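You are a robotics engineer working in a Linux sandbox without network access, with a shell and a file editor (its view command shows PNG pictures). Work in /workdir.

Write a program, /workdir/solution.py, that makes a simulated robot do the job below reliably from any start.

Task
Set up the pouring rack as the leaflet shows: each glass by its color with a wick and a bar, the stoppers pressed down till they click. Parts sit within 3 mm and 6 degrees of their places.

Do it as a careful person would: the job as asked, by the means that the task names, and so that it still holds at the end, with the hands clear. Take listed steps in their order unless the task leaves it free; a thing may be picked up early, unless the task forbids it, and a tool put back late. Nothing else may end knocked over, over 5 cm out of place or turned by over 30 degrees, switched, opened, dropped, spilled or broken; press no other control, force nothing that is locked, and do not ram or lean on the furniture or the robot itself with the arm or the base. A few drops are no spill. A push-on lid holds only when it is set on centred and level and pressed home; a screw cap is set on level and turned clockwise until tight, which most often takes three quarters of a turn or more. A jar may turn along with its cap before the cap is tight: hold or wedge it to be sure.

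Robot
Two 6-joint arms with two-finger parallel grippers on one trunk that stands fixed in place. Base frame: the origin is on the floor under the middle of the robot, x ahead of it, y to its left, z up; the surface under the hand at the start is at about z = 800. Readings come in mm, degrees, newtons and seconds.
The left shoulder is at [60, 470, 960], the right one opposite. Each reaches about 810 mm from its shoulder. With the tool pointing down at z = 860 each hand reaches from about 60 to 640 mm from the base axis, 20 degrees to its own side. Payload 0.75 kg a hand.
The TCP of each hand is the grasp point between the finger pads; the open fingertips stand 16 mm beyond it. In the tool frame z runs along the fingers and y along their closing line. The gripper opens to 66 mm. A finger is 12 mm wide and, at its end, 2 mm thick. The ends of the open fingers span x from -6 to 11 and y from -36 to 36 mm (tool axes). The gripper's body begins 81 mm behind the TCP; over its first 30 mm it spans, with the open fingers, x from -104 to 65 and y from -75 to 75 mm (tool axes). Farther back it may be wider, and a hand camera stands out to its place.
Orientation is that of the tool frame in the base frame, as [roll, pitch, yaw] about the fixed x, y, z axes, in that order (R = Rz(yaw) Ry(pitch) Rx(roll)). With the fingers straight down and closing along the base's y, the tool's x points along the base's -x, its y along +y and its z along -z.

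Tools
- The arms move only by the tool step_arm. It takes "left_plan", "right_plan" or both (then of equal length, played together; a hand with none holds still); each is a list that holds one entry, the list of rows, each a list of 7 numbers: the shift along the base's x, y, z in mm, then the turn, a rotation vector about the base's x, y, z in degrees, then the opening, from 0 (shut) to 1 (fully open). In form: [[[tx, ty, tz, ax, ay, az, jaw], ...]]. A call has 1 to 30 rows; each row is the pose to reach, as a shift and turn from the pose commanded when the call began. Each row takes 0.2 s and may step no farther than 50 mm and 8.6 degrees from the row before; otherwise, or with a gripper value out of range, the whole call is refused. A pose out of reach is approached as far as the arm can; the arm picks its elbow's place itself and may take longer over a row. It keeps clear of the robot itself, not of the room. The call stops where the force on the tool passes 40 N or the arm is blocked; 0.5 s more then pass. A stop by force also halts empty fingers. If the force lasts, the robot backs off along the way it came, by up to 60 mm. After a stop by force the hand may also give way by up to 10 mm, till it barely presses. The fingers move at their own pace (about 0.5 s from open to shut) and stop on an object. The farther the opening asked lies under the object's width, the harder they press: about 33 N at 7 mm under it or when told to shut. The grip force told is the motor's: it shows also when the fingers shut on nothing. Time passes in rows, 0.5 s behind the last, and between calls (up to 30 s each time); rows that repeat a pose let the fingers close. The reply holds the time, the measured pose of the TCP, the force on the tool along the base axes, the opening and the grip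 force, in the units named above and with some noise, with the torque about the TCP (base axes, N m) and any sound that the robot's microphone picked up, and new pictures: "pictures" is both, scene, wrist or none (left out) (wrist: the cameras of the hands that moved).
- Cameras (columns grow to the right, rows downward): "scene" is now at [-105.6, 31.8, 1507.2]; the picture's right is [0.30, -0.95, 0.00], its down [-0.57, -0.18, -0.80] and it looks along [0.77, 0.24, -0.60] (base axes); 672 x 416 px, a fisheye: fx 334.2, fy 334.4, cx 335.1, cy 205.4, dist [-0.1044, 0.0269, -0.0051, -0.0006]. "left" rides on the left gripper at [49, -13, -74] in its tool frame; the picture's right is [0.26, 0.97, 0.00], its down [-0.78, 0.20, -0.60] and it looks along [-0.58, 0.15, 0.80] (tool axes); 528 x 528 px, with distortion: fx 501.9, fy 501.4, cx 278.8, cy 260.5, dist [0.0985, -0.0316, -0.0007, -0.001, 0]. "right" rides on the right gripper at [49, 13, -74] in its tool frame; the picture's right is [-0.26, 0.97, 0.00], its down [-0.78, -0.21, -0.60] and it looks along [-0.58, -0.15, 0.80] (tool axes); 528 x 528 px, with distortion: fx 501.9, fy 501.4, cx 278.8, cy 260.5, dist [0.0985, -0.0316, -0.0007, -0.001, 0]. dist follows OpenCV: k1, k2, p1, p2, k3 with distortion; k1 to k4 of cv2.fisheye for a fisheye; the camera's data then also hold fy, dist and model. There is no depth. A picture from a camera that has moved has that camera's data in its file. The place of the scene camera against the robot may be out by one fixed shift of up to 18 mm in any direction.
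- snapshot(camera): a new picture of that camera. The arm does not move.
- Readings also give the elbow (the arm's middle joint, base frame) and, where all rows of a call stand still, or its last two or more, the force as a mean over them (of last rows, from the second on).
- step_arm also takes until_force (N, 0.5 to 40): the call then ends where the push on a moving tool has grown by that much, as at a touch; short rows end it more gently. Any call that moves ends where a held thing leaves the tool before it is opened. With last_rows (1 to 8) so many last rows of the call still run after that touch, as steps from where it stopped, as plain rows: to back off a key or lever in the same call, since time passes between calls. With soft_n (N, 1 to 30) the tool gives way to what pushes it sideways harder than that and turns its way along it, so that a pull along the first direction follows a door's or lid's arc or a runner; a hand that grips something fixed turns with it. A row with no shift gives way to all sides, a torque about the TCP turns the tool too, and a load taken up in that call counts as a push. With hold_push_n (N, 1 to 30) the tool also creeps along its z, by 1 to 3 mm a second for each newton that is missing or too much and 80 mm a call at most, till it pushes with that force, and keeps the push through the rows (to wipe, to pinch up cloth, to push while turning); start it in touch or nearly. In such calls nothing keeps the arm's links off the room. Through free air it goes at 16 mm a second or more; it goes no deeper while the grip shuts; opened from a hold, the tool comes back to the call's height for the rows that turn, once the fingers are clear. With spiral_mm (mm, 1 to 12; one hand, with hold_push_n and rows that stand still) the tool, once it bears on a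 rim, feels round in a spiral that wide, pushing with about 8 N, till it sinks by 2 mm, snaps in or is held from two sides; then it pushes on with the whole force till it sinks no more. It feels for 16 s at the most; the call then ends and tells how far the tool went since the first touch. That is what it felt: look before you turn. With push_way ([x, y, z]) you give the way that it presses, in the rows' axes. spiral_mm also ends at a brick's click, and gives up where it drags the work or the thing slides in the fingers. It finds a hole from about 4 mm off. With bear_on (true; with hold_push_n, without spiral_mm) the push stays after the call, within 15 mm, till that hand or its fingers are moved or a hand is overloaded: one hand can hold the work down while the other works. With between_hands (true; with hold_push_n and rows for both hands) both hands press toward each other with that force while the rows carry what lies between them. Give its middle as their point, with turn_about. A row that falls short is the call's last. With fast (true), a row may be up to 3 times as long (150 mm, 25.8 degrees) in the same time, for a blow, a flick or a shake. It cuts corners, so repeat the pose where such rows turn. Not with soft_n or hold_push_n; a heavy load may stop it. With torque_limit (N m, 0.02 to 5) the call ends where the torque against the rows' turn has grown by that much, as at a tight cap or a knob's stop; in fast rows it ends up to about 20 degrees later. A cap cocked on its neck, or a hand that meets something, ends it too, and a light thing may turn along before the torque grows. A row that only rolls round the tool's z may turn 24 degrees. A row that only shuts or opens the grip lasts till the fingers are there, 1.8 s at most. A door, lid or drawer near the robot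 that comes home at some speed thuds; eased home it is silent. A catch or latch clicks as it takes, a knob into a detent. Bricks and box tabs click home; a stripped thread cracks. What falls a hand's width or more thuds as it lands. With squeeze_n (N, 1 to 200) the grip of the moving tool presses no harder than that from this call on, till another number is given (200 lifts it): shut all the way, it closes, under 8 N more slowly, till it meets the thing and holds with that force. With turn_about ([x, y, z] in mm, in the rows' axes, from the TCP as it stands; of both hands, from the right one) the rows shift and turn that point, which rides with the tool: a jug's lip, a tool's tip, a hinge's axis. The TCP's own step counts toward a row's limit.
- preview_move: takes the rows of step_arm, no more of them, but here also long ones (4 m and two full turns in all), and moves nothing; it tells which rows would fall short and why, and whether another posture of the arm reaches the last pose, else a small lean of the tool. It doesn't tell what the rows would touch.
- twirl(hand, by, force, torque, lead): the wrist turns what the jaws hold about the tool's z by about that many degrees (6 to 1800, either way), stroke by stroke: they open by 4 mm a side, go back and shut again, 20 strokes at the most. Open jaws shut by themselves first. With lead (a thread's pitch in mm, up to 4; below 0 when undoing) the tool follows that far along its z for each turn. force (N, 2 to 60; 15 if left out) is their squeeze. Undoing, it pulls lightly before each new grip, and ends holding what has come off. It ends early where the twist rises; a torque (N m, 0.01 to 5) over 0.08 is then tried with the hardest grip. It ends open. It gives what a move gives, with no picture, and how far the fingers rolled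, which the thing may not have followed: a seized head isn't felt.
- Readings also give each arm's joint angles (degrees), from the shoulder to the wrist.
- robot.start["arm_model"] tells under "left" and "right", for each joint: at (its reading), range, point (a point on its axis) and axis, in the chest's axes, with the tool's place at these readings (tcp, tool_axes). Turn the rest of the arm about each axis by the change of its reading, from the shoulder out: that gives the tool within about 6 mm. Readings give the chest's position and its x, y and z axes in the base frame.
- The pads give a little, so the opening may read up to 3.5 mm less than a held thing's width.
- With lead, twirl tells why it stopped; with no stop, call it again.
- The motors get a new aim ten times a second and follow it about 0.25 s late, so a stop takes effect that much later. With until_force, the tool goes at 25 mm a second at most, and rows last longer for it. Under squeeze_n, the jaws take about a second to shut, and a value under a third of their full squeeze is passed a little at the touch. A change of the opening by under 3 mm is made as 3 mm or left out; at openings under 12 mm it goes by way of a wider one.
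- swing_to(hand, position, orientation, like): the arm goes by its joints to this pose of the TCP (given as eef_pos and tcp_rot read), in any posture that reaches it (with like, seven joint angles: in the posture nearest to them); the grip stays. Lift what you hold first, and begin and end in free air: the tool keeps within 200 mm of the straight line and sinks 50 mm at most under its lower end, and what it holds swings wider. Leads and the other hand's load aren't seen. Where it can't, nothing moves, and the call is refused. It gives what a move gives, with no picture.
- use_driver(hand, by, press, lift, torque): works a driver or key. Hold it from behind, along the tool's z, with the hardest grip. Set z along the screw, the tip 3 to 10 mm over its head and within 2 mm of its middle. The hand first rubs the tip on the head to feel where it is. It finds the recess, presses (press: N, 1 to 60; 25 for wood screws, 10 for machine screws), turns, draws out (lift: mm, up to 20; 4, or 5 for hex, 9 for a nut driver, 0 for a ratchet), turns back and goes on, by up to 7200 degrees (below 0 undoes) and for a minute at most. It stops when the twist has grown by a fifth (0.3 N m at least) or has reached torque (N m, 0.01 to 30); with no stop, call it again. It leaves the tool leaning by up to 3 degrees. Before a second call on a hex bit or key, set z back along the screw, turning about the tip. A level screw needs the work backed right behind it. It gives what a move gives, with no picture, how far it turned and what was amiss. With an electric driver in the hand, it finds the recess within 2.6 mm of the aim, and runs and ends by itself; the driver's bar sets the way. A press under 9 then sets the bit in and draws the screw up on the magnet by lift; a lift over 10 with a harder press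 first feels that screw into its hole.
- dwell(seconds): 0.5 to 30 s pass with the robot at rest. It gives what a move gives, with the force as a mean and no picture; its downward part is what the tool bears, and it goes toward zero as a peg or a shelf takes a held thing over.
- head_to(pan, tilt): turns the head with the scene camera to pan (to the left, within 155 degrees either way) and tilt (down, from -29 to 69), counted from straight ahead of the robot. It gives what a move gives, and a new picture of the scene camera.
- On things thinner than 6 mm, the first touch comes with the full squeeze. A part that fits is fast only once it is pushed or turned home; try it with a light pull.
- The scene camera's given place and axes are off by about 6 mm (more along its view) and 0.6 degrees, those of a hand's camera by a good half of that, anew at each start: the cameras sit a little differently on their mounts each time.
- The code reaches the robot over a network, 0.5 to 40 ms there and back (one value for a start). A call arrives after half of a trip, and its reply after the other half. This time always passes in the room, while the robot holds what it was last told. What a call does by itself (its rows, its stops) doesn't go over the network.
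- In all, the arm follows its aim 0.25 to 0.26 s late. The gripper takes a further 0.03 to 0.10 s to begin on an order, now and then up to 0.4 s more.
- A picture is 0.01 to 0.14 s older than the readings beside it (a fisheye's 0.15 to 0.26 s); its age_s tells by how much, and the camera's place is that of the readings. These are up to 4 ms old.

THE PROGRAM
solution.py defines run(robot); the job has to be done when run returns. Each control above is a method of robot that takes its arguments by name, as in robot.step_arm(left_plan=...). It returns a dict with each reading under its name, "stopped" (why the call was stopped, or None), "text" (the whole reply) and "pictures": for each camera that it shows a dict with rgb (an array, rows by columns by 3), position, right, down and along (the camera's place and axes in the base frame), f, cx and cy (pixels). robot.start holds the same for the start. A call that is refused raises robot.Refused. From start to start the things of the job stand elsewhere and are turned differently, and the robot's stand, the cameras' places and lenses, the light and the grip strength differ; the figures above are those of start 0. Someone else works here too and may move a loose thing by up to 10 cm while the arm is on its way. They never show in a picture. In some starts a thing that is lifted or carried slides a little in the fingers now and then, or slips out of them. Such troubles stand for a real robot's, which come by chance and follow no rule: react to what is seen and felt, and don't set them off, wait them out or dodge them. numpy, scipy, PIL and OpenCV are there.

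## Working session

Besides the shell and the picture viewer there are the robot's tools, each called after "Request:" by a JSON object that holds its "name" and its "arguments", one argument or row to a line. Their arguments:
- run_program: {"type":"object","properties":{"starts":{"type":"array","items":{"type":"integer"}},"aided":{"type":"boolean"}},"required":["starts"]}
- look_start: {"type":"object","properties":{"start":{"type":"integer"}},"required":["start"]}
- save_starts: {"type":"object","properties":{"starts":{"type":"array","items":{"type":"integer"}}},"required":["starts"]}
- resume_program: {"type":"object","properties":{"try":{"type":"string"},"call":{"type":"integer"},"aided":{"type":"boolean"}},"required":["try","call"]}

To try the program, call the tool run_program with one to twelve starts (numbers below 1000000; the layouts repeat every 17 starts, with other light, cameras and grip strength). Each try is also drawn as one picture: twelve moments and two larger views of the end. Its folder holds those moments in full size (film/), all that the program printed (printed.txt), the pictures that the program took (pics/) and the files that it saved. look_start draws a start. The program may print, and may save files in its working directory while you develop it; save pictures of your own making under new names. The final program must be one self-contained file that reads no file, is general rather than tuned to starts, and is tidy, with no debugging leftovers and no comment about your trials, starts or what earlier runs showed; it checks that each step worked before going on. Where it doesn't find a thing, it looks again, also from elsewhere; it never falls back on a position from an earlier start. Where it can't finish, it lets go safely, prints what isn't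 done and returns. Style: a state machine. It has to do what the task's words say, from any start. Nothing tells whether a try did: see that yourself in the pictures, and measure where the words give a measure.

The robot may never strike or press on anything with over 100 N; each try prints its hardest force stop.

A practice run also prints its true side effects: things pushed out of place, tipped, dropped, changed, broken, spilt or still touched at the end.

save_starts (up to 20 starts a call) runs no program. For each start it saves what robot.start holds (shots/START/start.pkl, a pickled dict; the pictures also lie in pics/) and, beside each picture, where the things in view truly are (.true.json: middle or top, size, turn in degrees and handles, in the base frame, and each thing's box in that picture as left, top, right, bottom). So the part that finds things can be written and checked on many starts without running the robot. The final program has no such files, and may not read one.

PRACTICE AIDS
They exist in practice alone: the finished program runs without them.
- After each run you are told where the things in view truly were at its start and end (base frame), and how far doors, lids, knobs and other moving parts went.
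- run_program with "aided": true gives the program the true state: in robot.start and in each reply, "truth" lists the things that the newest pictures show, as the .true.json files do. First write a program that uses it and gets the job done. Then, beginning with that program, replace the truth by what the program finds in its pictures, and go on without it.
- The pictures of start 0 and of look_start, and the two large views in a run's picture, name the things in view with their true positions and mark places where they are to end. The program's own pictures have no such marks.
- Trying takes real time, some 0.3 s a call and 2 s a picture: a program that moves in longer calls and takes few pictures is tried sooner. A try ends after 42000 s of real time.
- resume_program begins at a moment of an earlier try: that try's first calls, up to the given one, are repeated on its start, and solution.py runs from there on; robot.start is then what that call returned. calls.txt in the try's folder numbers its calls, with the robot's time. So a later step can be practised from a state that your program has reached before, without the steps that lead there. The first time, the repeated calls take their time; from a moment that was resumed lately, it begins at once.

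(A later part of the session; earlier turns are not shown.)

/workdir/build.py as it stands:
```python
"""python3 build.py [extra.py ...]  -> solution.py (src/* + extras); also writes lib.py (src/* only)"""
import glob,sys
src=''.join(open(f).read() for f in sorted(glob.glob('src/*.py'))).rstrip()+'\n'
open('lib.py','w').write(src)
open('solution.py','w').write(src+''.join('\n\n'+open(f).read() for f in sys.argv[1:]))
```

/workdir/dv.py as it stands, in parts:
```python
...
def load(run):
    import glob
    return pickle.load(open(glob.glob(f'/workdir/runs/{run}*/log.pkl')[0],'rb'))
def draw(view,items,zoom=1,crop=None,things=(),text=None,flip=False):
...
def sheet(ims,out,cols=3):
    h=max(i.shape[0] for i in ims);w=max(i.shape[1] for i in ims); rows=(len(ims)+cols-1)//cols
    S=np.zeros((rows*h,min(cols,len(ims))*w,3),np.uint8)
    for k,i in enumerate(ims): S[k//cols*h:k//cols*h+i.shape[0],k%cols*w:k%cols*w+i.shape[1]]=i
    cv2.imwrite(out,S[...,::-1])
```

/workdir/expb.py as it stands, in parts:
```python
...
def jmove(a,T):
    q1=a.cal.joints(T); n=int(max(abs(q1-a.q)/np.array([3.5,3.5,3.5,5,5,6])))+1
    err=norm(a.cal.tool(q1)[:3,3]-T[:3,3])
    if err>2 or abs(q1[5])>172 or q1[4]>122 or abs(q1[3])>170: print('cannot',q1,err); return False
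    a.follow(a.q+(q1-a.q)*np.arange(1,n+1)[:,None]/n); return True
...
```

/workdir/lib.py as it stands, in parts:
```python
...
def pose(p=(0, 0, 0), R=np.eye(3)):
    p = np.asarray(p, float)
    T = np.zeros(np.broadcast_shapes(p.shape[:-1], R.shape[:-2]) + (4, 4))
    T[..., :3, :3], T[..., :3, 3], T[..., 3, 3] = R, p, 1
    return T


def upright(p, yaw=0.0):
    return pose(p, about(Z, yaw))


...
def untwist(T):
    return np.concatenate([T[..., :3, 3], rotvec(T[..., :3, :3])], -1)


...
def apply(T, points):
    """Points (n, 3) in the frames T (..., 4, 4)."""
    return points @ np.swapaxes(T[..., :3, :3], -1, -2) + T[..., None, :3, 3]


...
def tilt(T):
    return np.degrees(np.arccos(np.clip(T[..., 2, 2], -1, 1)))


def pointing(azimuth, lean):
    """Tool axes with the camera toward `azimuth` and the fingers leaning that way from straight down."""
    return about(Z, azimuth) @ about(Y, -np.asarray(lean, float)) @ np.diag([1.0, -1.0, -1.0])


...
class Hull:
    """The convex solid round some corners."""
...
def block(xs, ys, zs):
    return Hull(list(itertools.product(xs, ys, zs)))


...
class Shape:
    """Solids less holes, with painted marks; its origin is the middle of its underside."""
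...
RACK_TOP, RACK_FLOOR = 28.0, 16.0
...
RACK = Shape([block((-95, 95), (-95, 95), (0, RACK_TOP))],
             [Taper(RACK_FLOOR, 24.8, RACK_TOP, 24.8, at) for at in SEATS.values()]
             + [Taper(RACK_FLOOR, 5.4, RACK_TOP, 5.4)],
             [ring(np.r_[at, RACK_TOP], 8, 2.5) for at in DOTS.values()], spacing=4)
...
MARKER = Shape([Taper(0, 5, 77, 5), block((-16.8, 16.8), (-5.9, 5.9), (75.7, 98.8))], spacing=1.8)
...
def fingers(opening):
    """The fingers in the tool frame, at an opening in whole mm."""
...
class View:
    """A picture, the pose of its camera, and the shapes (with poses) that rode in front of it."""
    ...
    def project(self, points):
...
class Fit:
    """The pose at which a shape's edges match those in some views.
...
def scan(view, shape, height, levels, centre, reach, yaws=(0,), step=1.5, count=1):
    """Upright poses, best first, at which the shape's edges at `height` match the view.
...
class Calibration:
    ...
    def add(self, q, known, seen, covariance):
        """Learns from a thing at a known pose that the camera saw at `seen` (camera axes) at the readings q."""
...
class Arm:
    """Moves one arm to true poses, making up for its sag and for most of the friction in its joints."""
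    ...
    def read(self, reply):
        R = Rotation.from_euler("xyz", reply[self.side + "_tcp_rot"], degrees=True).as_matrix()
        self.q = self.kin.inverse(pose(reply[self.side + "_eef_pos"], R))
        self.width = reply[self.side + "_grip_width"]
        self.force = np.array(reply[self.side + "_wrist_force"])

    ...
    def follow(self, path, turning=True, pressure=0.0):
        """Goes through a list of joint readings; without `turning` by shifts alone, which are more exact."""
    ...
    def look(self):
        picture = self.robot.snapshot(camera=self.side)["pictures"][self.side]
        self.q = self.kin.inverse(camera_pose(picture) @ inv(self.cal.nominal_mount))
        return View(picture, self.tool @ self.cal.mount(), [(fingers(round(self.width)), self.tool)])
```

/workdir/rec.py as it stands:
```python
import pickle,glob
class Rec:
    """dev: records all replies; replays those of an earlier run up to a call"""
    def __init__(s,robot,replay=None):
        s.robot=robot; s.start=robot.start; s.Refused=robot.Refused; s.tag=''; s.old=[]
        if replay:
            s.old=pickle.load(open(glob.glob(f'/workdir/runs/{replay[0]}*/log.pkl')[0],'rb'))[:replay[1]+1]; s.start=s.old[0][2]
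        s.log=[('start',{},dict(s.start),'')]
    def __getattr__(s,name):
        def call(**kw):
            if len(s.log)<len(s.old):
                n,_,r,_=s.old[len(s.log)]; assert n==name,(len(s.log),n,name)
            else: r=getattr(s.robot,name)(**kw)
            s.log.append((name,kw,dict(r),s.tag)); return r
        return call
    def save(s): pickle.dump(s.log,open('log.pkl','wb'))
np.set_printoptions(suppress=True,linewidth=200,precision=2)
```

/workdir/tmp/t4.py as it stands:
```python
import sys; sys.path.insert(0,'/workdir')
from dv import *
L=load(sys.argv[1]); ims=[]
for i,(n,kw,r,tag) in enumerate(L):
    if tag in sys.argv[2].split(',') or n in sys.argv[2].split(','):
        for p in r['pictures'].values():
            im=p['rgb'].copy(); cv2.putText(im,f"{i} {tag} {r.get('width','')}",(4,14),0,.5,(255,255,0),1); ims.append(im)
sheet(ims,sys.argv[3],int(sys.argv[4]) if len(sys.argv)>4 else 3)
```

```bash
cd /workdir && sed -n 14,26p runs/012_start13/printed.txt; python3 - <<'E'
import sys; sys.path.insert(0,'.')
from dv import *
L=load('012')
for i,(n,kw,r,t) in enumerate(L):
    if 'heard' in r: print(i,r['heard'])
E
python3 tmp/t4.py 012 barin,barput,stopover,stopin,stopput,markerheld,markover,markput tmp/m2.png 5; python3 -c "
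import cv2; i=cv2.imread('/workdir/tmp/m2.png'); cv2.imwrite('/workdir/tmp/m2.png',cv2.resize(i,None,fx=.7,fy=.7,interpolation=cv2.INTER_AREA))"
```

```text
in hand [ 2.05 -0.48  1.29  0.48  0.55  0.  ] 0.92 163 [0.19 0.14 0.78 0.71 1.04 0.  ] w 1.6
close_in [-0.26  0.01  1.  ] [ 1.3 -0.3 -0.4] [0.6 0.6 0.1] [-0.2  0.5  0.2] [-0.5  0.1 -0.1]
103 wick put [ 0.3   1.31 -0.1   0.1  -0.22  0.  ] 0.7911764705882353
111 bar [ 448.86 -238.29  807.45    0.41   -0.    -21.73] 0.88
close_in [0.26 0.13 1.  ] [-1.1  0.3 -1.5] [-0.9  2.3  0.4] [-0.6 -0.4 -0.6]
width 10.1 moved [-0.04 -0.05  0.28 -0.05  0.33 -0.31] F [0.7 0.7 3.5]
in hand [-1.5   1.01 -0.05 -0.47 -0.65  0.4 ] 0.85 80 [0.22 0.11 0.3  0.63 0.95 0.26] w 10.1
126 slip [ 0.18 -0.1  -0.01  0.16 -0.85 -0.2 ]
wick by right [-0.69 -0.59  0.39 -0.14  0.52 -0.  ] 0.4948186528497409 191
close_in [ 0.1  -0.07  1.  ] [-0.6 -4.  -2.9] [ 1.1 -0.3  1. ] [ 0.9  0.2 -1.4] [ 0.1 -0.4  0.5]
descend [-0.5 -0.1  0.1] [-0.4 -0.5  0.3] F [0.6 1.5 2.5]
close_in [0.14 0.02 1.  ] [ 1.7 -0.5  0.6] [ 2.3 -0.5  1.5] [ 1.9 -0.3 -0.6] [ 0.2 -0.1 -1.1]
[0.9 1.5 1.4]
179 snap
```

View /workdir/tmp/m2.png

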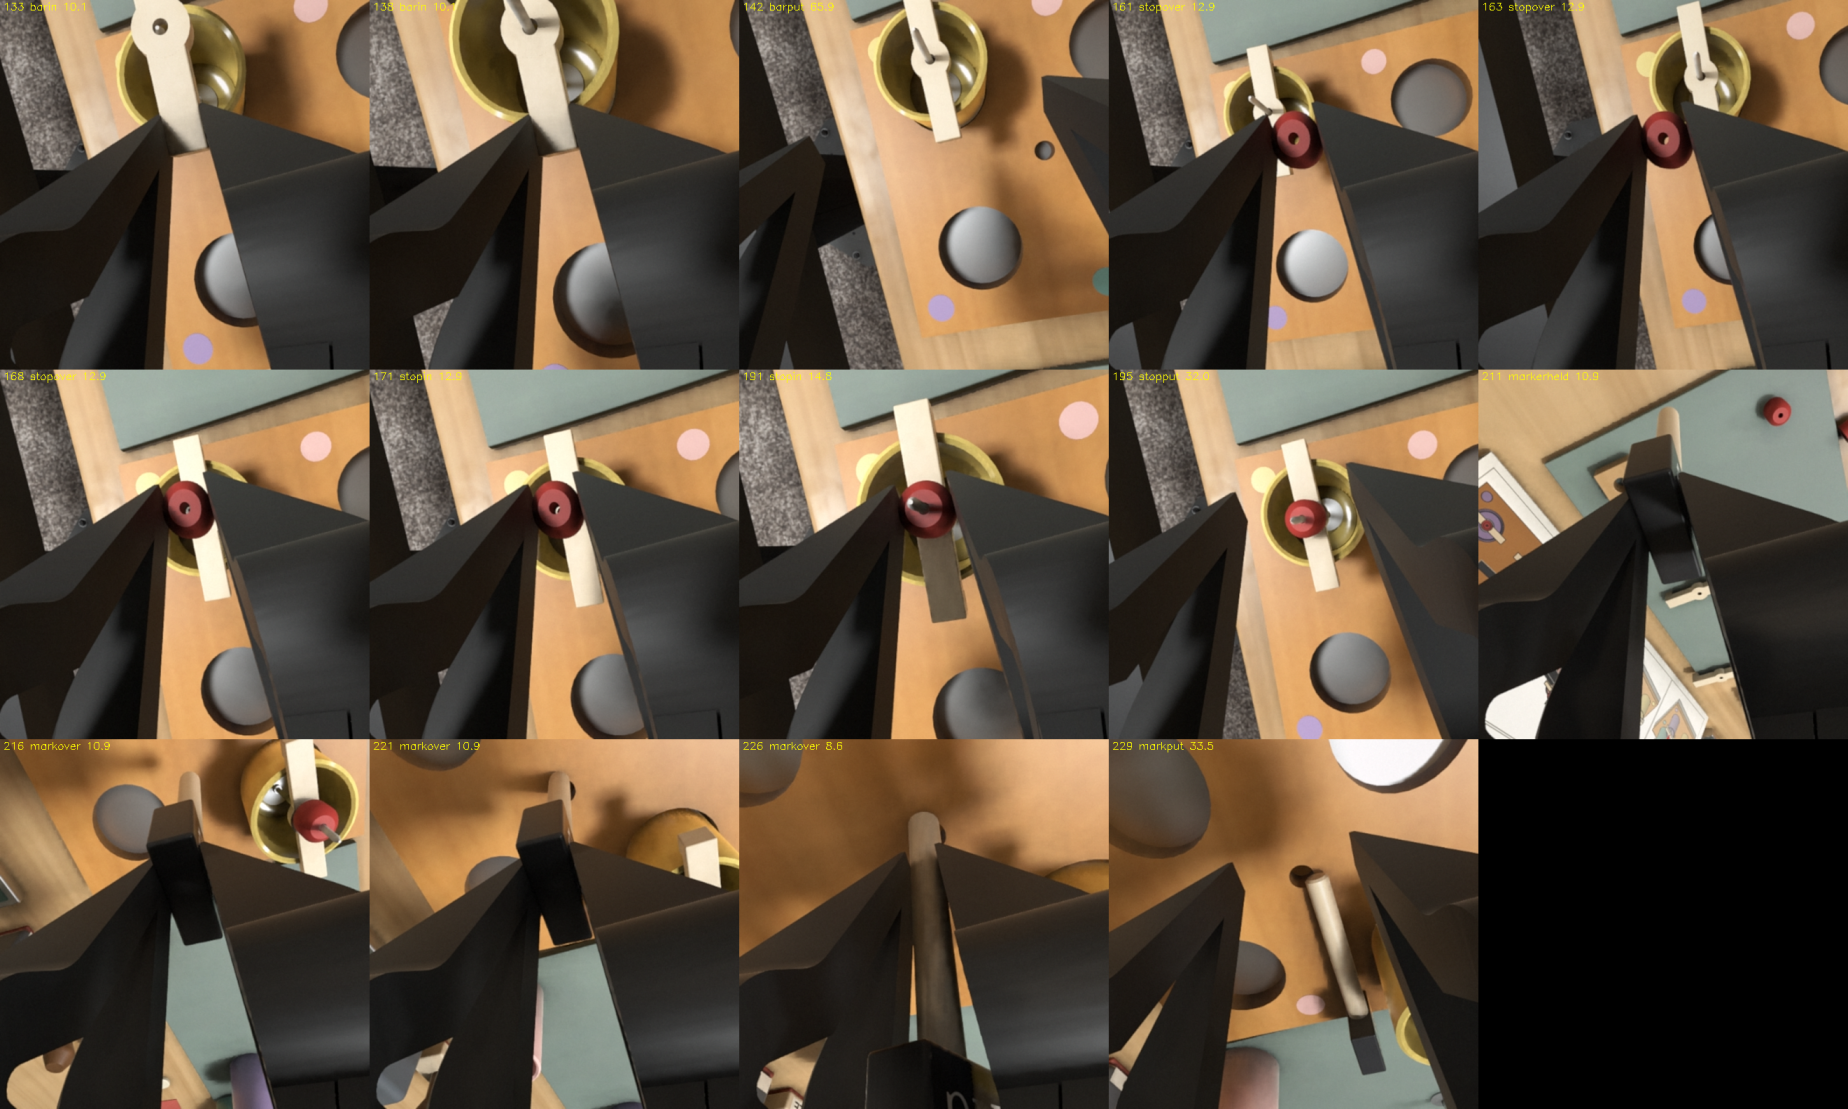

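```bash
cd /workdir
cat > tmp/m1.py <<'E'
import sys; sys.path.insert(0,'/workdir')
from dv import *
L=load('012')
def wv(i): r=L[i][2]; return View(list(r['pictures'].values())[0],r['cam'],[(fingers(round(r['width'])),r['tool'])]),r['tool']
rack=upright([357,-19,800],-2)
v,T=wv(211); G=pose([0,0,92],pointing(180,0))@pose([-1.5,0,-8])
ims=[]
f=Fit(MARKER,T@inv(G),np.array([2,2,2,2,2,2]),[v]); H=inv(T)@f.pose; print(untwist(G@H),f.matched)
for i in (211,216,221):
    v,T=wv(i); f=Fit(MARKER,T@H,np.array([1,1,1,1,1,1]),[v]); print(untwist(G@inv(T)@f.pose),f.pose[:3,3],tilt(f.pose))
    c=v.project(apply(T@H,np.array([[0,0,40.]])))[0]+[0,25]
    ims+= [draw(v,[],4,(c,75)),draw(v,[(MARKER,T@H),(RACK,rack)],4,(c,75))]
sheet(ims[::2]+ims[1::2],'tmp/m.png',3)
E
python3 tmp/m1.py
```

```text
[ 3.08 -0.63 -1.77 -0.08 -0.   -0.09] 0.9444444444444444
[ 3.14 -0.64 -1.95 -0.08  0.   -0.09] [ 378.   -487.68  889.4 ] 1.7767273669415082
[ 1.88 -0.61 -2.19 -0.27  0.13 -0.03] [359.7    3.41 872.09] 0.3715061620421624
[ 2.02 -0.58 -2.2  -0.24  0.05 -0.17] [358.16 -22.62 829.04] 0.17465887212216058
```

View /workdir/tmp/m.png

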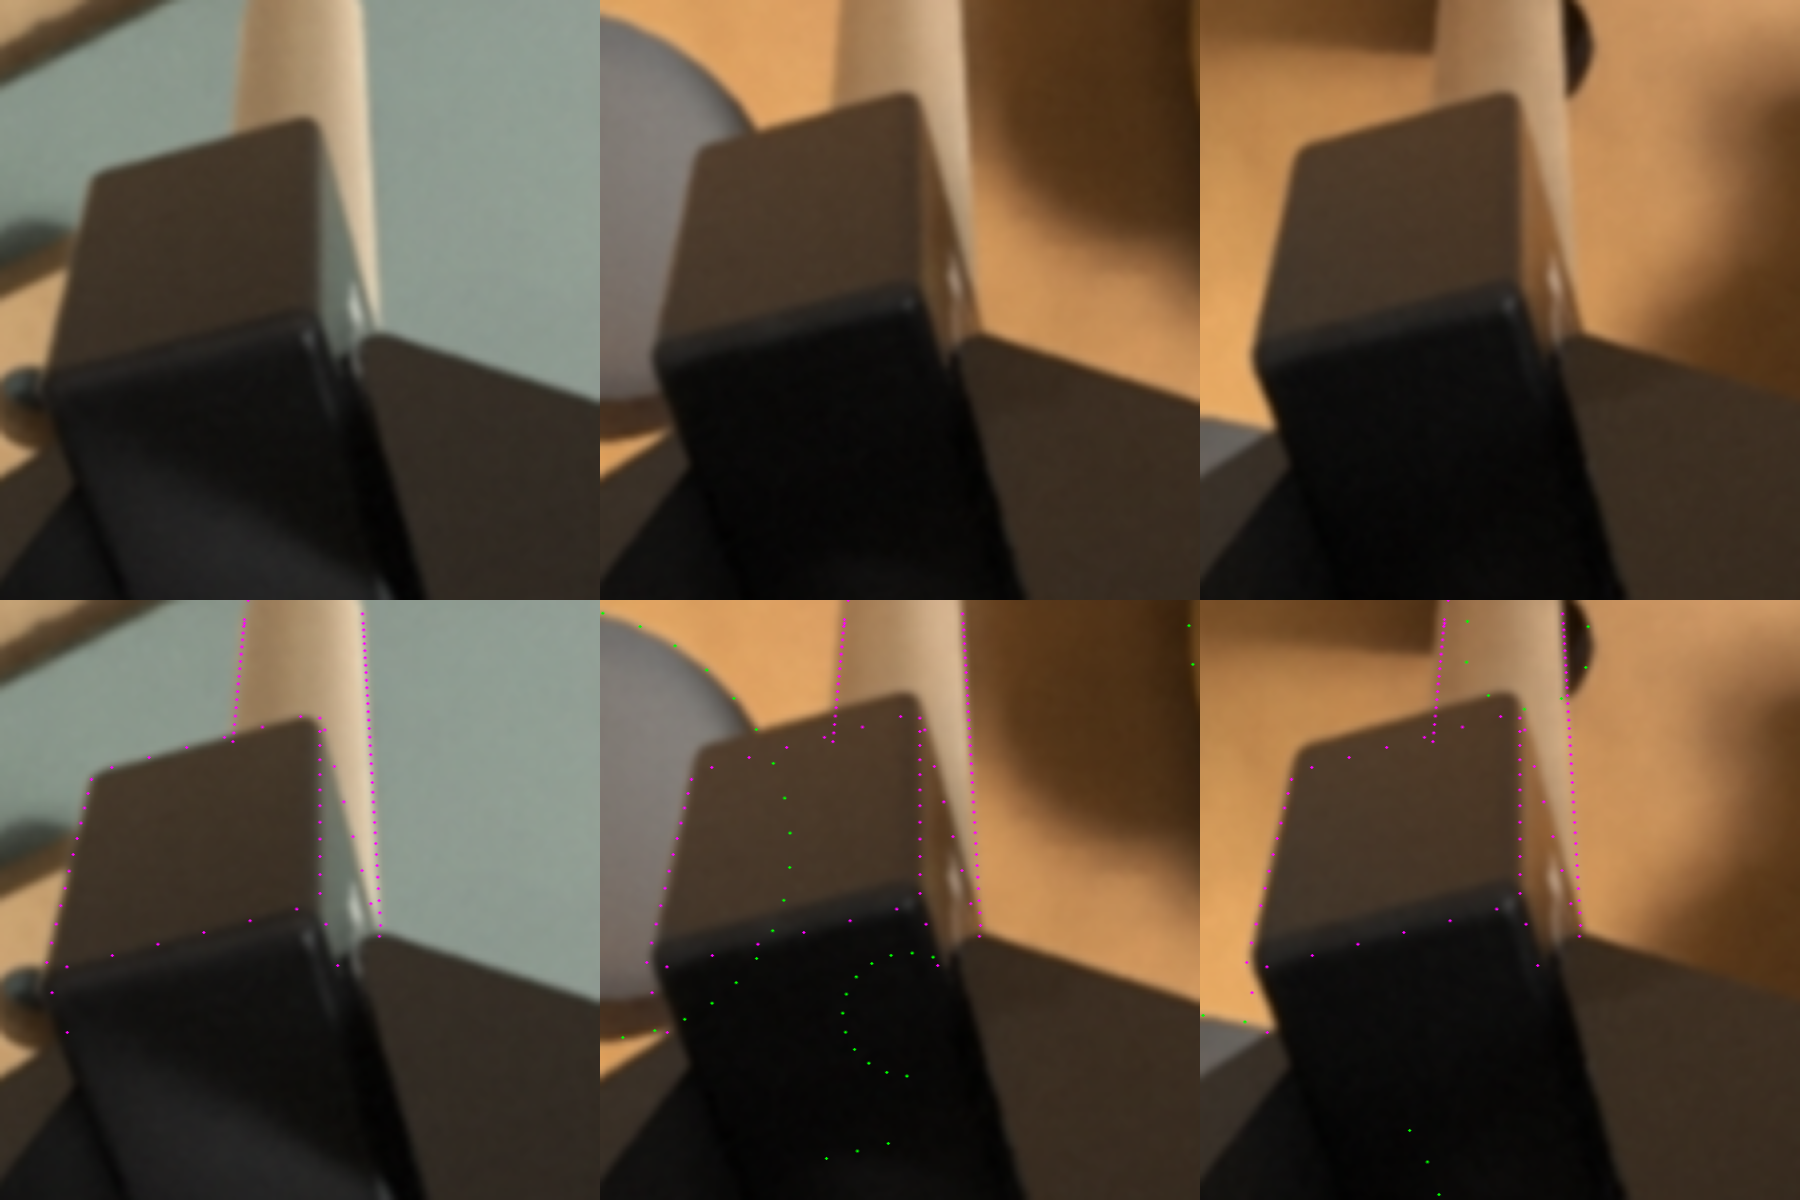

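```bash
cd /workdir && cat > tmp/m2.py <<'E'
import sys; sys.path.insert(0,'/workdir')
from dv import *
L=load('012')
def wv(L,i): r=L[i][2]; return View(list(r['pictures'].values())[0],r['cam'])
ims=[draw(wv(L,229),[],7,((290,205),42)),draw(wv(L,226),[],7,((268,135),42)),draw(wv(L,211),[],7,((272,75),42))]
L=load('011')
r=Arm(type('R',(),{'start':L[0][2]})(),'right')
def toolof(i):
    # right tool from nearest right snapshot calibration: use readings + offset
    for j in range(i,0,-1):
        if 'right_eef_pos' in L[j][2]: r.read(L[j][2]); return r.tool
rack=upright([357,-19,800],-2)
for i,(n,kw,rep,tag) in enumerate(L):
    if tag=='cal' and 'right' in rep['pictures']:
        r.robot.snapshot=lambda camera:rep; v=r.look(); g=rack
        if len(r.cal.sightings)<3: g=scan(v,RACK,RACK_TOP,800+np.arange(-30,31,10),rack[:2,3],50,np.arange(-8,7,3),2.5)[0][1]
        f=Fit(RACK,g,np.array([4,4,6,2,2,2]),[v]); r.cal.add(r.q,rack,inv(v.pose)@f.pose,f.covariance)
BODY=Shape([block((-22,22),(-75,75),(-112,-78)),block((-30,30),(-38,38),(-175,-100)),
  Hull([(x,y,z) for x,z in((-25,-95),(-72,-92),(-104,-105),(-108,-150),(-25,-165)) for y in(-24,24)]),block((40,67),(-26,26),(-95,-70))],spacing=3)
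for i in (124,172,176):
    v=wv(L,i); v.rgb=255*(v.rgb/255)**.55; T=toolof(i); ims.append(draw(v,[(BODY.creases,T),(fingers(12).creases,T)],1.12))
sheet(ims,'tmp/m.png',3)
E
python3 tmp/m2.py
```

```text
(no output)
```

View /workdir/tmp/m.png

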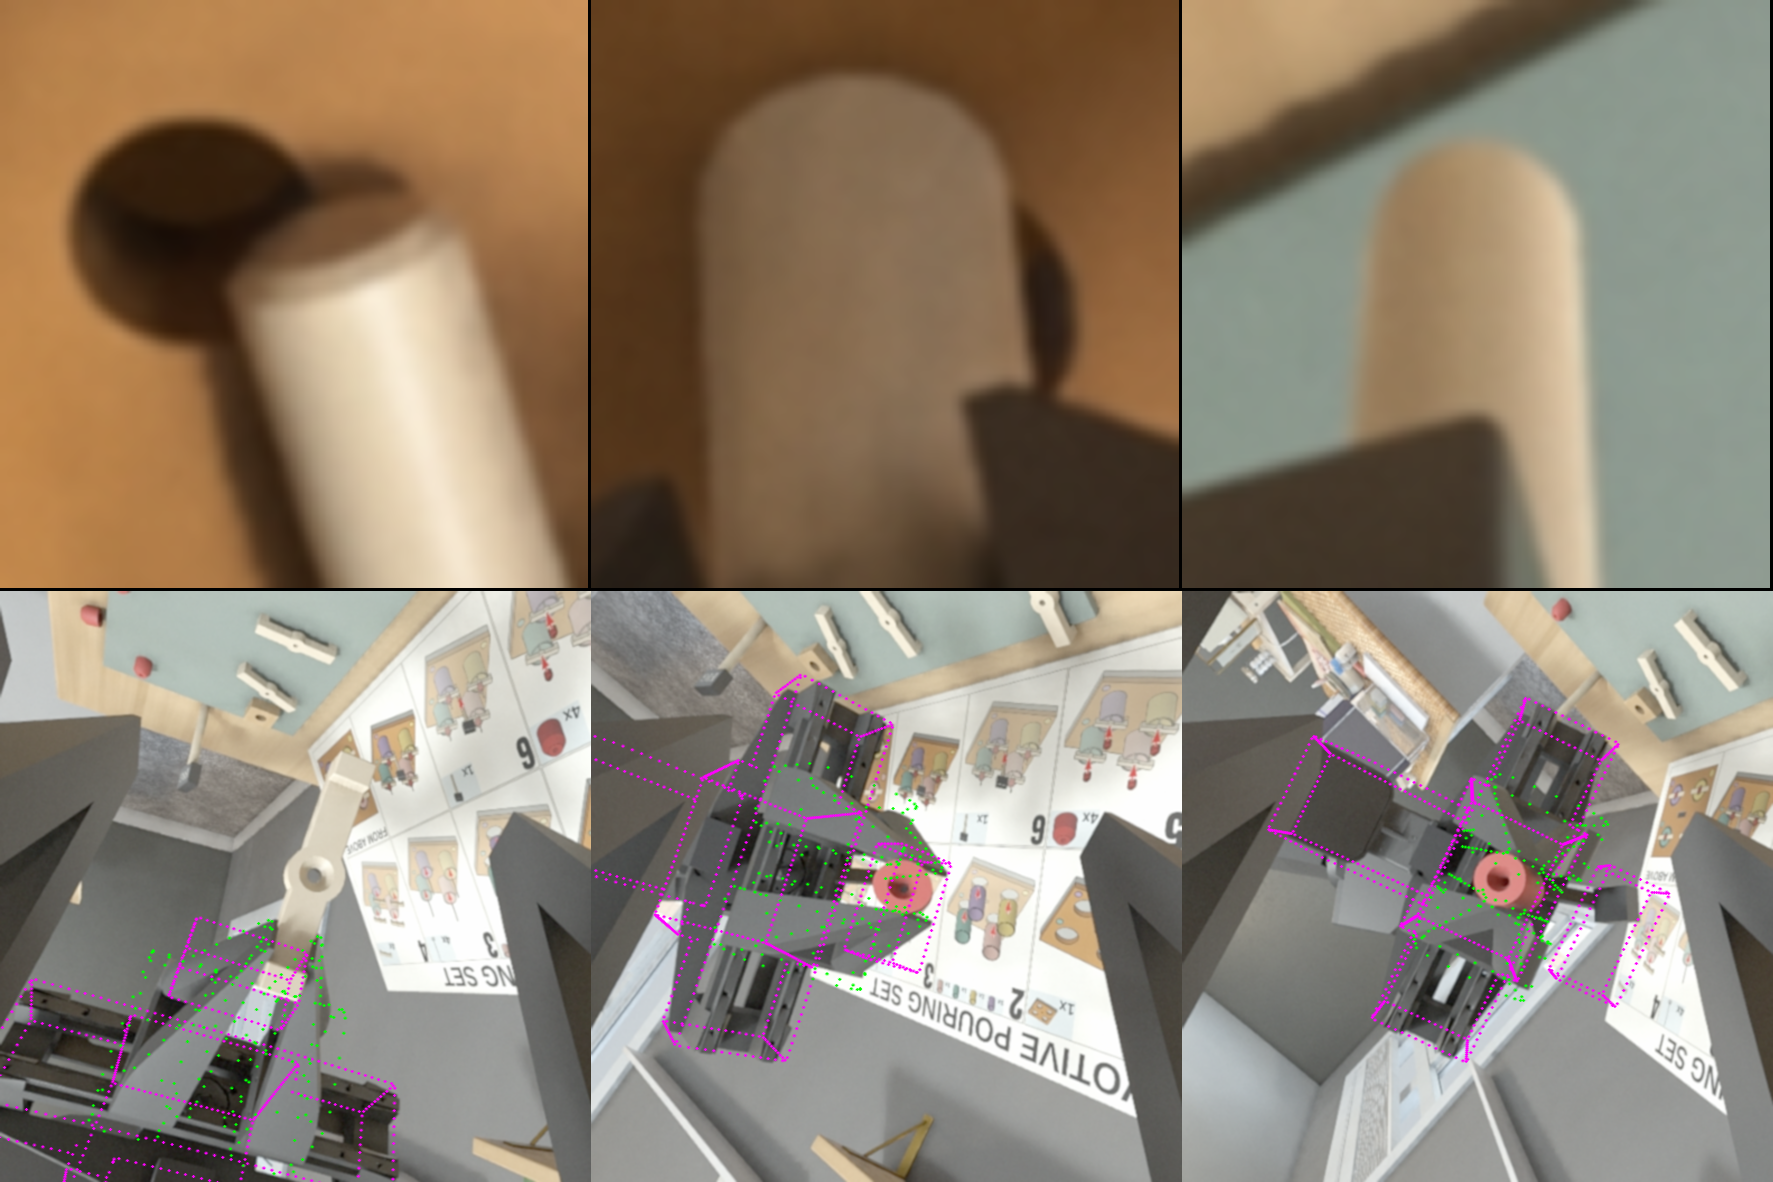

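```bash
cd /workdir
cat > exp_head.py <<'E'
REPLAY=None
def go(R):
    l,r=Arm(R,'left'),Arm(R,'right')
    jmove(l,pose([230,430,1100],pointing(180,0))); jmove(r,pose([230,-430,1100],pointing(180,0)))
    R.head_to(pan=0,tilt=48)
E
python3 build.py rec.py expb.py exp_head.py
```

```text
(no output)
```

Request:
{"name": "run_program", "arguments": {
  "starts": [0,1,2,3,4,5,6,7,8],
  "aided": true
}}

```text
start 0: the program ran to its end; ended at 9 s after 3 calls; force stops 0; side effects: none; picture: runs/013_start0/film.png
truly, at the start (base frame, mm): pouring rack middle [412.0, 20.0, 814.0], turned -94.0 degrees; pink votive glass middle [501.0, 218.0, 841.0], turned -75.0 degrees; wick bar middle [448.0, -131.0, 811.0], turned -94.0 degrees; teal votive glass middle [503.0, 462.0, 841.0], turned 114.0 degrees; votive wick middle [372.0, 366.0, 857.0], turned -89.0 degrees; wick bar middle [475.0, -205.0, 814.0], turned 0.0 degrees; yellow votive glass middle [468.0, 289.0, 841.0], turned -89.0 degrees; votive wick middle [373.0, 288.0, 857.0], turned -89.0 degrees; wick bar middle [530.0, -283.0, 814.0], turned -95.0 degrees; purple votive glass middle [501.0, 365.0, 841.0], turned -116.0 degrees; votive wick middle [374.0, 210.0, 857.0], turned -89.0 degrees; wick bar middle [489.0, -362.0, 814.0], turned -18.0 degrees; scent marker middle [411.0, -228.0, 857.0], turned 51.0 degrees; wick stopper middle [394.0, -164.0, 815.0], turned 47.0 degrees; wick stopper middle [362.0, -270.0, 815.0], turned -132.0 degrees; wick stopper middle [316.0, -324.0, 807.0], turned -59.0 degrees
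truly, at the end (base frame, mm): pouring rack middle [412.0, 20.0, 814.0], turned -94.0 degrees; pink votive glass middle [501.0, 218.0, 841.0], turned -75.0 degrees; votive wick middle [371.0, 444.0, 857.0], turned -89.0 degrees; wick bar middle [448.0, -131.0, 811.0], turned -94.0 degrees; teal votive glass middle [503.0, 462.0, 841.0], turned 114.0 degrees; votive wick middle [372.0, 366.0, 857.0], turned -89.0 degrees; wick bar middle [475.0, -205.0, 814.0], turned 0.0 degrees; yellow votive glass middle [468.0, 289.0, 841.0], turned -89.0 degrees; votive wick middle [373.0, 288.0, 857.0], turned -89.0 degrees; wick bar middle [530.0, -283.0, 814.0], turned -95.0 degrees; purple votive glass middle [501.0, 365.0, 841.0], turned -116.0 degrees; votive wick middle [374.0, 210.0, 857.0], turned -89.0 degrees; wick bar middle [489.0, -362.0, 814.0], turned -18.0 degrees; scent marker middle [411.0, -228.0, 857.0], turned 51.0 degrees; wick stopper middle [362.0, -270.0, 815.0], turned -132.0 degrees; wick stopper middle [316.0, -324.0, 807.0], turned -59.0 degrees

start 1: the program ran to its end; ended at 9 s after 3 calls; force stops 0; side effects: none; picture: runs/013_start1/film.png
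truly, at the start (base frame, mm): pouring rack middle [350.0, -74.0, 814.0], turned -92.0 degrees; pink votive glass middle [443.0, 85.0, 841.0], turned 18.0 degrees; votive wick middle [317.0, 318.0, 857.0], turned -90.0 degrees; wick bar middle [399.0, -262.0, 814.0], turned 11.0 degrees; teal votive glass middle [454.0, 350.0, 841.0], turned -122.0 degrees; votive wick middle [317.0, 240.0, 857.0], turned -90.0 degrees; wick bar middle [481.0, -285.0, 811.0], turned -79.0 degrees; yellow votive glass middle [413.0, 162.0, 841.0], turned -90.0 degrees; votive wick middle [318.0, 162.0, 857.0], turned -90.0 degrees; wick bar middle [470.0, -369.0, 814.0], turned 92.0 degrees; purple votive glass middle [391.0, 257.0, 841.0], turned 107.0 degrees; votive wick middle [318.0, 84.0, 857.0], turned -90.0 degrees; wick bar middle [444.0, -456.0, 814.0], turned 165.0 degrees; scent marker middle [400.0, -531.0, 857.0], turned -180.0 degrees; wick stopper middle [365.0, -201.0, 807.0], turned 130.0 degrees; wick stopper middle [277.0, -360.0, 815.0], turned -134.0 degrees
truly, at the end (base frame, mm): pouring rack middle [350.0, -74.0, 814.0], turned -92.0 degrees; pink votive glass middle [443.0, 85.0, 841.0], turned 18.0 degrees; votive wick middle [317.0, 318.0, 857.0], turned -90.0 degrees; wick bar middle [399.0, -262.0, 814.0], turned 11.0 degrees; teal votive glass middle [454.0, 350.0, 841.0], turned -122.0 degrees; votive wick middle [317.0, 240.0, 857.0], turned -90.0 degrees; wick bar middle [481.0, -285.0, 811.0], turned -79.0 degrees; yellow votive glass middle [413.0, 162.0, 841.0], turned -90.0 degrees; votive wick middle [318.0, 162.0, 857.0], turned -90.0 degrees; wick bar middle [470.0, -369.0, 814.0], turned 92.0 degrees; purple votive glass middle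 [391.0, 257.0, 841.0], turned 107.0 degrees; votive wick middle [318.0, 84.0, 857.0], turned -90.0 degrees; wick bar middle [444.0, -456.0, 814.0], turned 165.0 degrees; scent marker middle [400.0, -531.0, 857.0], turned -180.0 degrees; wick stopper middle [277.0, -360.0, 815.0], turned -134.0 degrees; wick stopper middle [288.0, -448.0, 815.0], turned 139.0 degrees

start 2: the program ran to its end; ended at 8 s after 3 calls; force stops 0; side effects: none; picture: runs/013_start2/film.png
truly, at the start (base frame, mm): pouring rack middle [367.0, 32.0, 814.0], turned -89.0 degrees; pink votive glass middle [430.0, 205.0, 841.0], turned -84.0 degrees; votive wick middle [310.0, 427.0, 857.0], turned -84.0 degrees; wick bar middle [386.0, -128.0, 814.0], turned -1.0 degrees; teal votive glass middle [432.0, 478.0, 841.0], turned -38.0 degrees; votive wick middle [318.0, 350.0, 857.0], turned -84.0 degrees; wick bar middle [435.0, -223.0, 814.0], turned -83.0 degrees; yellow votive glass middle [421.0, 283.0, 841.0], turned -84.0 degrees; votive wick middle [327.0, 272.0, 857.0], turned -84.0 degrees; wick bar middle [395.0, -306.0, 814.0], turned -7.0 degrees; purple votive glass middle [442.0, 366.0, 841.0], turned 30.0 degrees; votive wick middle [335.0, 195.0, 857.0], turned -84.0 degrees; wick bar middle [420.0, -384.0, 814.0], turned 8.0 degrees; scent marker middle [373.0, -248.0, 857.0], turned 37.0 degrees; wick stopper middle [324.0, -206.0, 815.0], turned 18.0 degrees; wick stopper middle [275.0, -246.0, 815.0], turned -119.0 degrees
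truly, at the end (base frame, mm): pouring rack middle [367.0, 32.0, 814.0], turned -89.0 degrees; pink votive glass middle [430.0, 205.0, 841.0], turned -84.0 degrees; votive wick middle [310.0, 427.0, 857.0], turned -84.0 degrees; wick bar middle [386.0, -128.0, 814.0], turned -1.0 degrees; teal votive glass middle [432.0, 478.0, 841.0], turned -38.0 degrees; votive wick middle [318.0, 350.0, 857.0], turned -84.0 degrees; wick bar middle [435.0, -223.0, 814.0], turned -83.0 degrees; yellow votive glass middle [421.0, 283.0, 841.0], turned -84.0 degrees; votive wick middle [327.0, 272.0, 857.0], turned -84.0 degrees; wick bar middle [395.0, -306.0, 814.0], turned -7.0 degrees; purple votive glass middle [442.0, 366.0, 841.0], turned 30.0 degrees; votive wick middle [335.0, 195.0, 857.0], turned -84.0 degrees; wick bar middle [420.0, -384.0, 814.0], turned 8.0 degrees; scent marker middle [373.0, -248.0, 857.0], turned 37.0 degrees; wick stopper middle [284.0, -349.0, 815.0], turned -111.0 degrees; wick stopper middle [286.0, -424.0, 815.0], turned 13.0 degrees

start 3: the program ran to its end; ended at 9 s after 3 calls; force stops 0; side effects: none; picture: runs/013_start3/film.png
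truly, at the start (base frame, mm): pouring rack middle [374.0, 25.0, 814.0], turned -87.0 degrees; pink votive glass middle [480.0, 199.0, 841.0], turned 107.0 degrees; votive wick middle [323.0, 426.0, 857.0], turned -88.0 degrees; wick bar middle [418.0, -123.0, 811.0], turned 124.0 degrees; teal votive glass middle [449.0, 442.0, 841.0], turned 109.0 degrees; votive wick middle [326.0, 348.0, 857.0], turned -88.0 degrees; wick bar middle [425.0, -205.0, 814.0], turned 0.0 degrees; yellow votive glass middle [424.0, 275.0, 841.0], turned -88.0 degrees; votive wick middle [329.0, 271.0, 857.0], turned -88.0 degrees; wick bar middle [425.0, -265.0, 814.0], turned 0.0 degrees; purple votive glass middle [452.0, 362.0, 841.0], turned -91.0 degrees; votive wick middle [333.0, 193.0, 857.0], turned -88.0 degrees; wick bar middle [453.0, -343.0, 814.0], turned -168.0 degrees; scent marker middle [352.0, -158.0, 857.0], turned 132.0 degrees; wick stopper middle [322.0, -116.0, 815.0], turned -90.0 degrees; wick stopper middle [289.0, -200.0, 815.0], turned 86.0 degrees
truly, at the end (base frame, mm): pouring rack middle [374.0, 25.0, 814.0], turned -87.0 degrees; pink votive glass middle [480.0, 199.0, 841.0], turned 107.0 degrees; votive wick middle [323.0, 426.0, 857.0], turned -88.0 degrees; wick bar middle [418.0, -123.0, 811.0], turned 124.0 degrees; teal votive glass middle [449.0, 442.0, 841.0], turned 109.0 degrees; votive wick middle [326.0, 348.0, 857.0], turned -88.0 degrees; wick bar middle [425.0, -205.0, 814.0], turned 0.0 degrees; yellow votive glass middle [424.0, 275.0, 841.0], turned -88.0 degrees; votive wick middle [329.0, 271.0, 857.0], turned -88.0 degrees; wick bar middle [425.0, -265.0, 814.0], turned 0.0 degrees; purple votive glass middle [452.0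, 362.0, 841.0], turned -91.0 degrees; votive wick middle [333.0, 193.0, 857.0], turned -88.0 degrees; wick bar middle [453.0, -343.0, 814.0], turned -168.0 degrees; scent marker middle [352.0, -158.0, 857.0], turned 132.0 degrees; wick stopper middle [307.0, -323.0, 815.0], turned 125.0 degrees; wick stopper middle [310.0, -440.0, 810.0], turned -103.0 degrees

start 4: the program ran to its end; ended at 9 s after 3 calls; force stops 0; side effects: none; picture: runs/013_start4/film.png
truly, at the start (base frame, mm): pouring rack middle [430.0, -130.0, 814.0], turned -90.0 degrees; pink votive glass middle [491.0, 39.0, 841.0], turned -77.0 degrees; votive wick middle [357.0, 277.0, 857.0], turned -87.0 degrees; wick bar middle [474.0, -272.0, 811.0], turned -52.0 degrees; teal votive glass middle [502.0, 310.0, 841.0], turned 89.0 degrees; votive wick middle [361.0, 199.0, 857.0], turned -87.0 degrees; wick bar middle [475.0, -355.0, 814.0], turned 0.0 degrees; yellow votive glass middle [459.0, 126.0, 841.0], turned -87.0 degrees; votive wick middle [364.0, 121.0, 857.0], turned -87.0 degrees; wick bar middle [511.0, -424.0, 814.0], turned 137.0 degrees; purple votive glass middle [451.0, 220.0, 841.0], turned -106.0 degrees; votive wick middle [368.0, 43.0, 857.0], turned -87.0 degrees; wick bar middle [475.0, -475.0, 814.0], turned 0.0 degrees; scent marker middle [389.0, -431.0, 857.0], turned -38.0 degrees; glass board middle [412.0, 162.0, 804.0], turned -87.0 degrees; bar board middle [430.0, -420.0, 810.0], turned -90.0 degrees
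truly, at the end (base frame, mm): pouring rack middle [430.0, -130.0, 814.0], turned -90.0 degrees; pink votive glass middle [491.0, 39.0, 841.0], turned -77.0 degrees; votive wick middle [357.0, 277.0, 857.0], turned -87.0 degrees; wick bar middle [474.0, -272.0, 811.0], turned -52.0 degrees; teal votive glass middle [502.0, 310.0, 841.0], turned 89.0 degrees; votive wick middle [361.0, 199.0, 857.0], turned -87.0 degrees; wick bar middle [475.0, -355.0, 814.0], turned 0.0 degrees; yellow votive glass middle [459.0, 126.0, 841.0], turned -87.0 degrees; votive wick middle [364.0, 121.0, 857.0], turned -87.0 degrees; wick bar middle [511.0, -424.0, 814.0], turned 137.0 degrees; purple votive glass middle [451.0, 220.0, 841.0], turned -106.0 degrees; votive wick middle [368.0, 43.0, 857.0], turned -87.0 degrees; wick bar middle [475.0, -475.0, 814.0], turned 0.0 degrees; scent marker middle [389.0, -431.0, 857.0], turned -38.0 degrees; wick stopper middle [315.0, -338.0, 807.0], turned 154.0 degrees; wick stopper middle [337.0, -482.0, 815.0], turned 115.0 degrees

start 5: the program ran to its end; ended at 9 s after 3 calls; force stops 0; side effects: none; picture: runs/013_start5/film.png
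truly, at the start (base frame, mm): pouring rack middle [430.0, 20.0, 814.0], turned -90.0 degrees; pink votive glass middle [513.0, 178.0, 841.0], turned -47.0 degrees; votive wick middle [371.0, 427.0, 857.0], turned -87.0 degrees; wick bar middle [460.0, -175.0, 814.0], turned -9.0 degrees; teal votive glass middle [486.0, 448.0, 841.0], turned -152.0 degrees; votive wick middle [375.0, 349.0, 857.0], turned -87.0 degrees; wick bar middle [454.0, -221.0, 814.0], turned -172.0 degrees; yellow votive glass middle [461.0, 280.0, 841.0], turned 151.0 degrees; votive wick middle [380.0, 271.0, 857.0], turned -87.0 degrees; wick bar middle [479.0, -292.0, 814.0], turned -3.0 degrees; purple votive glass middle [470.0, 354.0, 841.0], turned -87.0 degrees; votive wick middle [384.0, 193.0, 857.0], turned -87.0 degrees; wick bar middle [474.0, -367.0, 814.0], turned 163.0 degrees; scent marker middle [484.0, -106.0, 849.0], turned 124.0 degrees; wick stopper middle [329.0, -101.0, 807.0], turned 36.0 degrees; wick stopper middle [335.0, -226.0, 815.0], turned 131.0 degrees
truly, at the end (base frame, mm): pouring rack middle [430.0, 20.0, 814.0], turned -90.0 degrees; pink votive glass middle [513.0, 178.0, 841.0], turned -47.0 degrees; votive wick middle [371.0, 427.0, 857.0], turned -87.0 degrees; wick bar middle [460.0, -175.0, 814.0], turned -9.0 degrees; teal votive glass middle [486.0, 448.0, 841.0], turned -152.0 degrees; votive wick middle [375.0, 349.0, 857.0], turned -87.0 degrees; wick bar middle [454.0, -221.0, 814.0], turned -172.0 degrees; yellow votive glass middle [461.0, 280.0, 841.0], turned 151.0 degrees; votive wick middle [380.0, 271.0, 857.0], turned -87.0 degrees; wick bar middle [479.0, -292.0, 814.0], turned -3.0 degrees; purple votive glass middle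 [470.0, 354.0, 841.0], turned -87.0 degrees; votive wick middle [384.0, 193.0, 857.0], turned -87.0 degrees; wick bar middle [474.0, -367.0, 814.0], turned 163.0 degrees; scent marker middle [484.0, -106.0, 849.0], turned 124.0 degrees; wick stopper middle [376.0, -391.0, 815.0], turned -137.0 degrees; glass board middle [428.0, 313.0, 804.0], turned -87.0 degrees

start 6: the program ran to its end; ended at 9 s after 3 calls; force stops 0; side effects: none; picture: runs/013_start6/film.png
truly, at the start (base frame, mm): pouring rack middle [420.0, -74.0, 814.0], turned 7.0 degrees; pink votive glass middle [481.0, 104.0, 841.0], turned 177.0 degrees; votive wick middle [354.0, 335.0, 857.0], turned -88.0 degrees; wick bar middle [487.0, -212.0, 814.0], turned -10.0 degrees; teal votive glass middle [495.0, 348.0, 841.0], turned 151.0 degrees; votive wick middle [357.0, 257.0, 857.0], turned -88.0 degrees; wick bar middle [509.0, -312.0, 811.0], turned -167.0 degrees; yellow votive glass middle [455.0, 183.0, 841.0], turned -88.0 degrees; votive wick middle [360.0, 180.0, 857.0], turned -88.0 degrees; wick bar middle [472.0, -356.0, 814.0], turned -1.0 degrees; purple votive glass middle [452.0, 261.0, 841.0], turned -88.0 degrees; votive wick middle [364.0, 102.0, 857.0], turned -88.0 degrees; wick bar middle [424.0, -431.0, 814.0], turned -118.0 degrees; scent marker middle [329.0, -327.0, 857.0], turned 64.0 degrees; wick stopper middle [305.0, -241.0, 807.0], turned -147.0 degrees; wick stopper middle [343.0, -280.0, 815.0], turned 42.0 degrees
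truly, at the end (base frame, mm): pouring rack middle [420.0, -74.0, 814.0], turned 7.0 degrees; pink votive glass middle [481.0, 104.0, 841.0], turned 177.0 degrees; votive wick middle [354.0, 335.0, 857.0], turned -88.0 degrees; wick bar middle [487.0, -212.0, 814.0], turned -10.0 degrees; teal votive glass middle [495.0, 348.0, 841.0], turned 151.0 degrees; votive wick middle [357.0, 257.0, 857.0], turned -88.0 degrees; wick bar middle [509.0, -312.0, 811.0], turned -167.0 degrees; yellow votive glass middle [455.0, 183.0, 841.0], turned -88.0 degrees; votive wick middle [360.0, 180.0, 857.0], turned -88.0 degrees; wick bar middle [472.0, -356.0, 814.0], turned -1.0 degrees; purple votive glass middle [452.0, 261.0, 841.0], turned -88.0 degrees; votive wick middle [364.0, 102.0, 857.0], turned -88.0 degrees; wick bar middle [424.0, -431.0, 814.0], turned -118.0 degrees; scent marker middle [329.0, -327.0, 857.0], turned 64.0 degrees; wick stopper middle [305.0, -241.0, 807.0], turned -147.0 degrees; wick stopper middle [343.0, -280.0, 815.0], turned 42.0 degrees

start 7: the program ran to its end; ended at 9 s after 3 calls; force stops 0; side effects: none; picture: runs/013_start7/film.png
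truly, at the start (base frame, mm): pouring rack middle [435.0, -131.0, 814.0], turned -91.0 degrees; pink votive glass middle [519.0, 66.0, 841.0], turned 165.0 degrees; votive wick middle [358.0, 313.0, 857.0], turned -84.0 degrees; wick bar middle [475.0, -295.0, 814.0], turned 0.0 degrees; teal votive glass middle [436.0, 325.0, 841.0], turned 56.0 degrees; votive wick middle [366.0, 235.0, 857.0], turned -84.0 degrees; wick bar middle [475.0, -355.0, 814.0], turned 0.0 degrees; yellow votive glass middle [456.0, 147.0, 841.0], turned 170.0 degrees; votive wick middle [375.0, 158.0, 857.0], turned -84.0 degrees; wick bar middle [457.0, -440.0, 814.0], turned 73.0 degrees; purple votive glass middle [460.0, 246.0, 841.0], turned -84.0 degrees; votive wick middle [383.0, 80.0, 857.0], turned -84.0 degrees; wick bar middle [533.0, -515.0, 811.0], turned -77.0 degrees; scent marker middle [414.0, -549.0, 857.0], turned -127.0 degrees; wick stopper middle [357.0, -248.0, 807.0], turned -169.0 degrees; wick stopper middle [399.0, -361.0, 815.0], turned 57.0 degrees
truly, at the end (base frame, mm): pouring rack middle [435.0, -131.0, 814.0], turned -91.0 degrees; pink votive glass middle [519.0, 66.0, 841.0], turned 165.0 degrees; votive wick middle [358.0, 313.0, 857.0], turned -84.0 degrees; wick bar middle [475.0, -295.0, 814.0], turned 0.0 degrees; teal votive glass middle [436.0, 325.0, 841.0], turned 56.0 degrees; votive wick middle [366.0, 235.0, 857.0], turned -84.0 degrees; wick bar middle [475.0, -355.0, 814.0], turned 0.0 degrees; yellow votive glass middle [456.0, 147.0, 841.0], turned 170.0 degrees; votive wick middle [375.0, 158.0, 857.0], turned -84.0 degrees; wick bar middle [457.0, -440.0, 814.0], turned 73.0 degrees; purple votive glass middle [460.0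, 246.0, 841.0], turned -84.0 degrees; votive wick middle [383.0, 80.0, 857.0], turned -84.0 degrees; wick bar middle [533.0, -515.0, 811.0], turned -77.0 degrees; scent marker middle [414.0, -549.0, 857.0], turned -127.0 degrees; wick stopper middle [357.0, -248.0, 807.0], turned -169.0 degrees; wick stopper middle [399.0, -361.0, 815.0], turned 57.0 degrees

start 8: the program ran to its end; ended at 9 s after 3 calls; force stops 0; side effects: none; picture: runs/013_start8/film.png
truly, at the start (base frame, mm): pouring rack middle [393.0, -27.0, 814.0], turned -88.0 degrees; pink votive glass middle [430.0, 122.0, 841.0], turned -93.0 degrees; votive wick middle [323.0, 381.0, 857.0], turned -94.0 degrees; wick bar middle [430.0, -183.0, 814.0], turned -52.0 degrees; teal votive glass middle [412.0, 431.0, 838.0], turned -149.0 degrees; votive wick middle [318.0, 304.0, 857.0], turned -94.0 degrees; wick bar middle [408.0, -255.0, 814.0], turned 3.0 degrees; yellow votive glass middle [386.0, 230.0, 841.0], turned -93.0 degrees; votive wick middle [313.0, 226.0, 857.0], turned -94.0 degrees; wick bar middle [411.0, -315.0, 814.0], turned 3.0 degrees; purple votive glass middle [413.0, 297.0, 841.0], turned -94.0 degrees; votive wick middle [308.0, 148.0, 857.0], turned -94.0 degrees; wick bar middle [414.0, -375.0, 814.0], turned 3.0 degrees; scent marker middle [461.0, -420.0, 857.0], turned 55.0 degrees; wick stopper middle [342.0, -178.0, 815.0], turned -90.0 degrees; wick stopper middle [335.0, -326.0, 815.0], turned -43.0 degrees
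truly, at the end (base frame, mm): pouring rack middle [393.0, -27.0, 814.0], turned -88.0 degrees; pink votive glass middle [430.0, 122.0, 841.0], turned -93.0 degrees; votive wick middle [323.0, 381.0, 857.0], turned -94.0 degrees; wick bar middle [430.0, -183.0, 814.0], turned -52.0 degrees; teal votive glass middle [412.0, 431.0, 838.0], turned -149.0 degrees; votive wick middle [318.0, 304.0, 857.0], turned -94.0 degrees; wick bar middle [408.0, -255.0, 814.0], turned 3.0 degrees; yellow votive glass middle [386.0, 230.0, 841.0], turned -93.0 degrees; votive wick middle [313.0, 226.0, 857.0], turned -94.0 degrees; wick bar middle [411.0, -315.0, 814.0], turned 3.0 degrees; purple votive glass middle [413.0, 297.0, 841.0], turned -94.0 degrees; votive wick middle [308.0, 148.0, 857.0], turned -94.0 degrees; wick bar middle [414.0, -375.0, 814.0], turned 3.0 degrees; scent marker middle [461.0, -420.0, 857.0], turned 55.0 degrees; wick stopper middle [335.0, -326.0, 815.0], turned -43.0 degrees; wick stopper middle [279.0, -399.0, 815.0], turned 29.0 degrees
```

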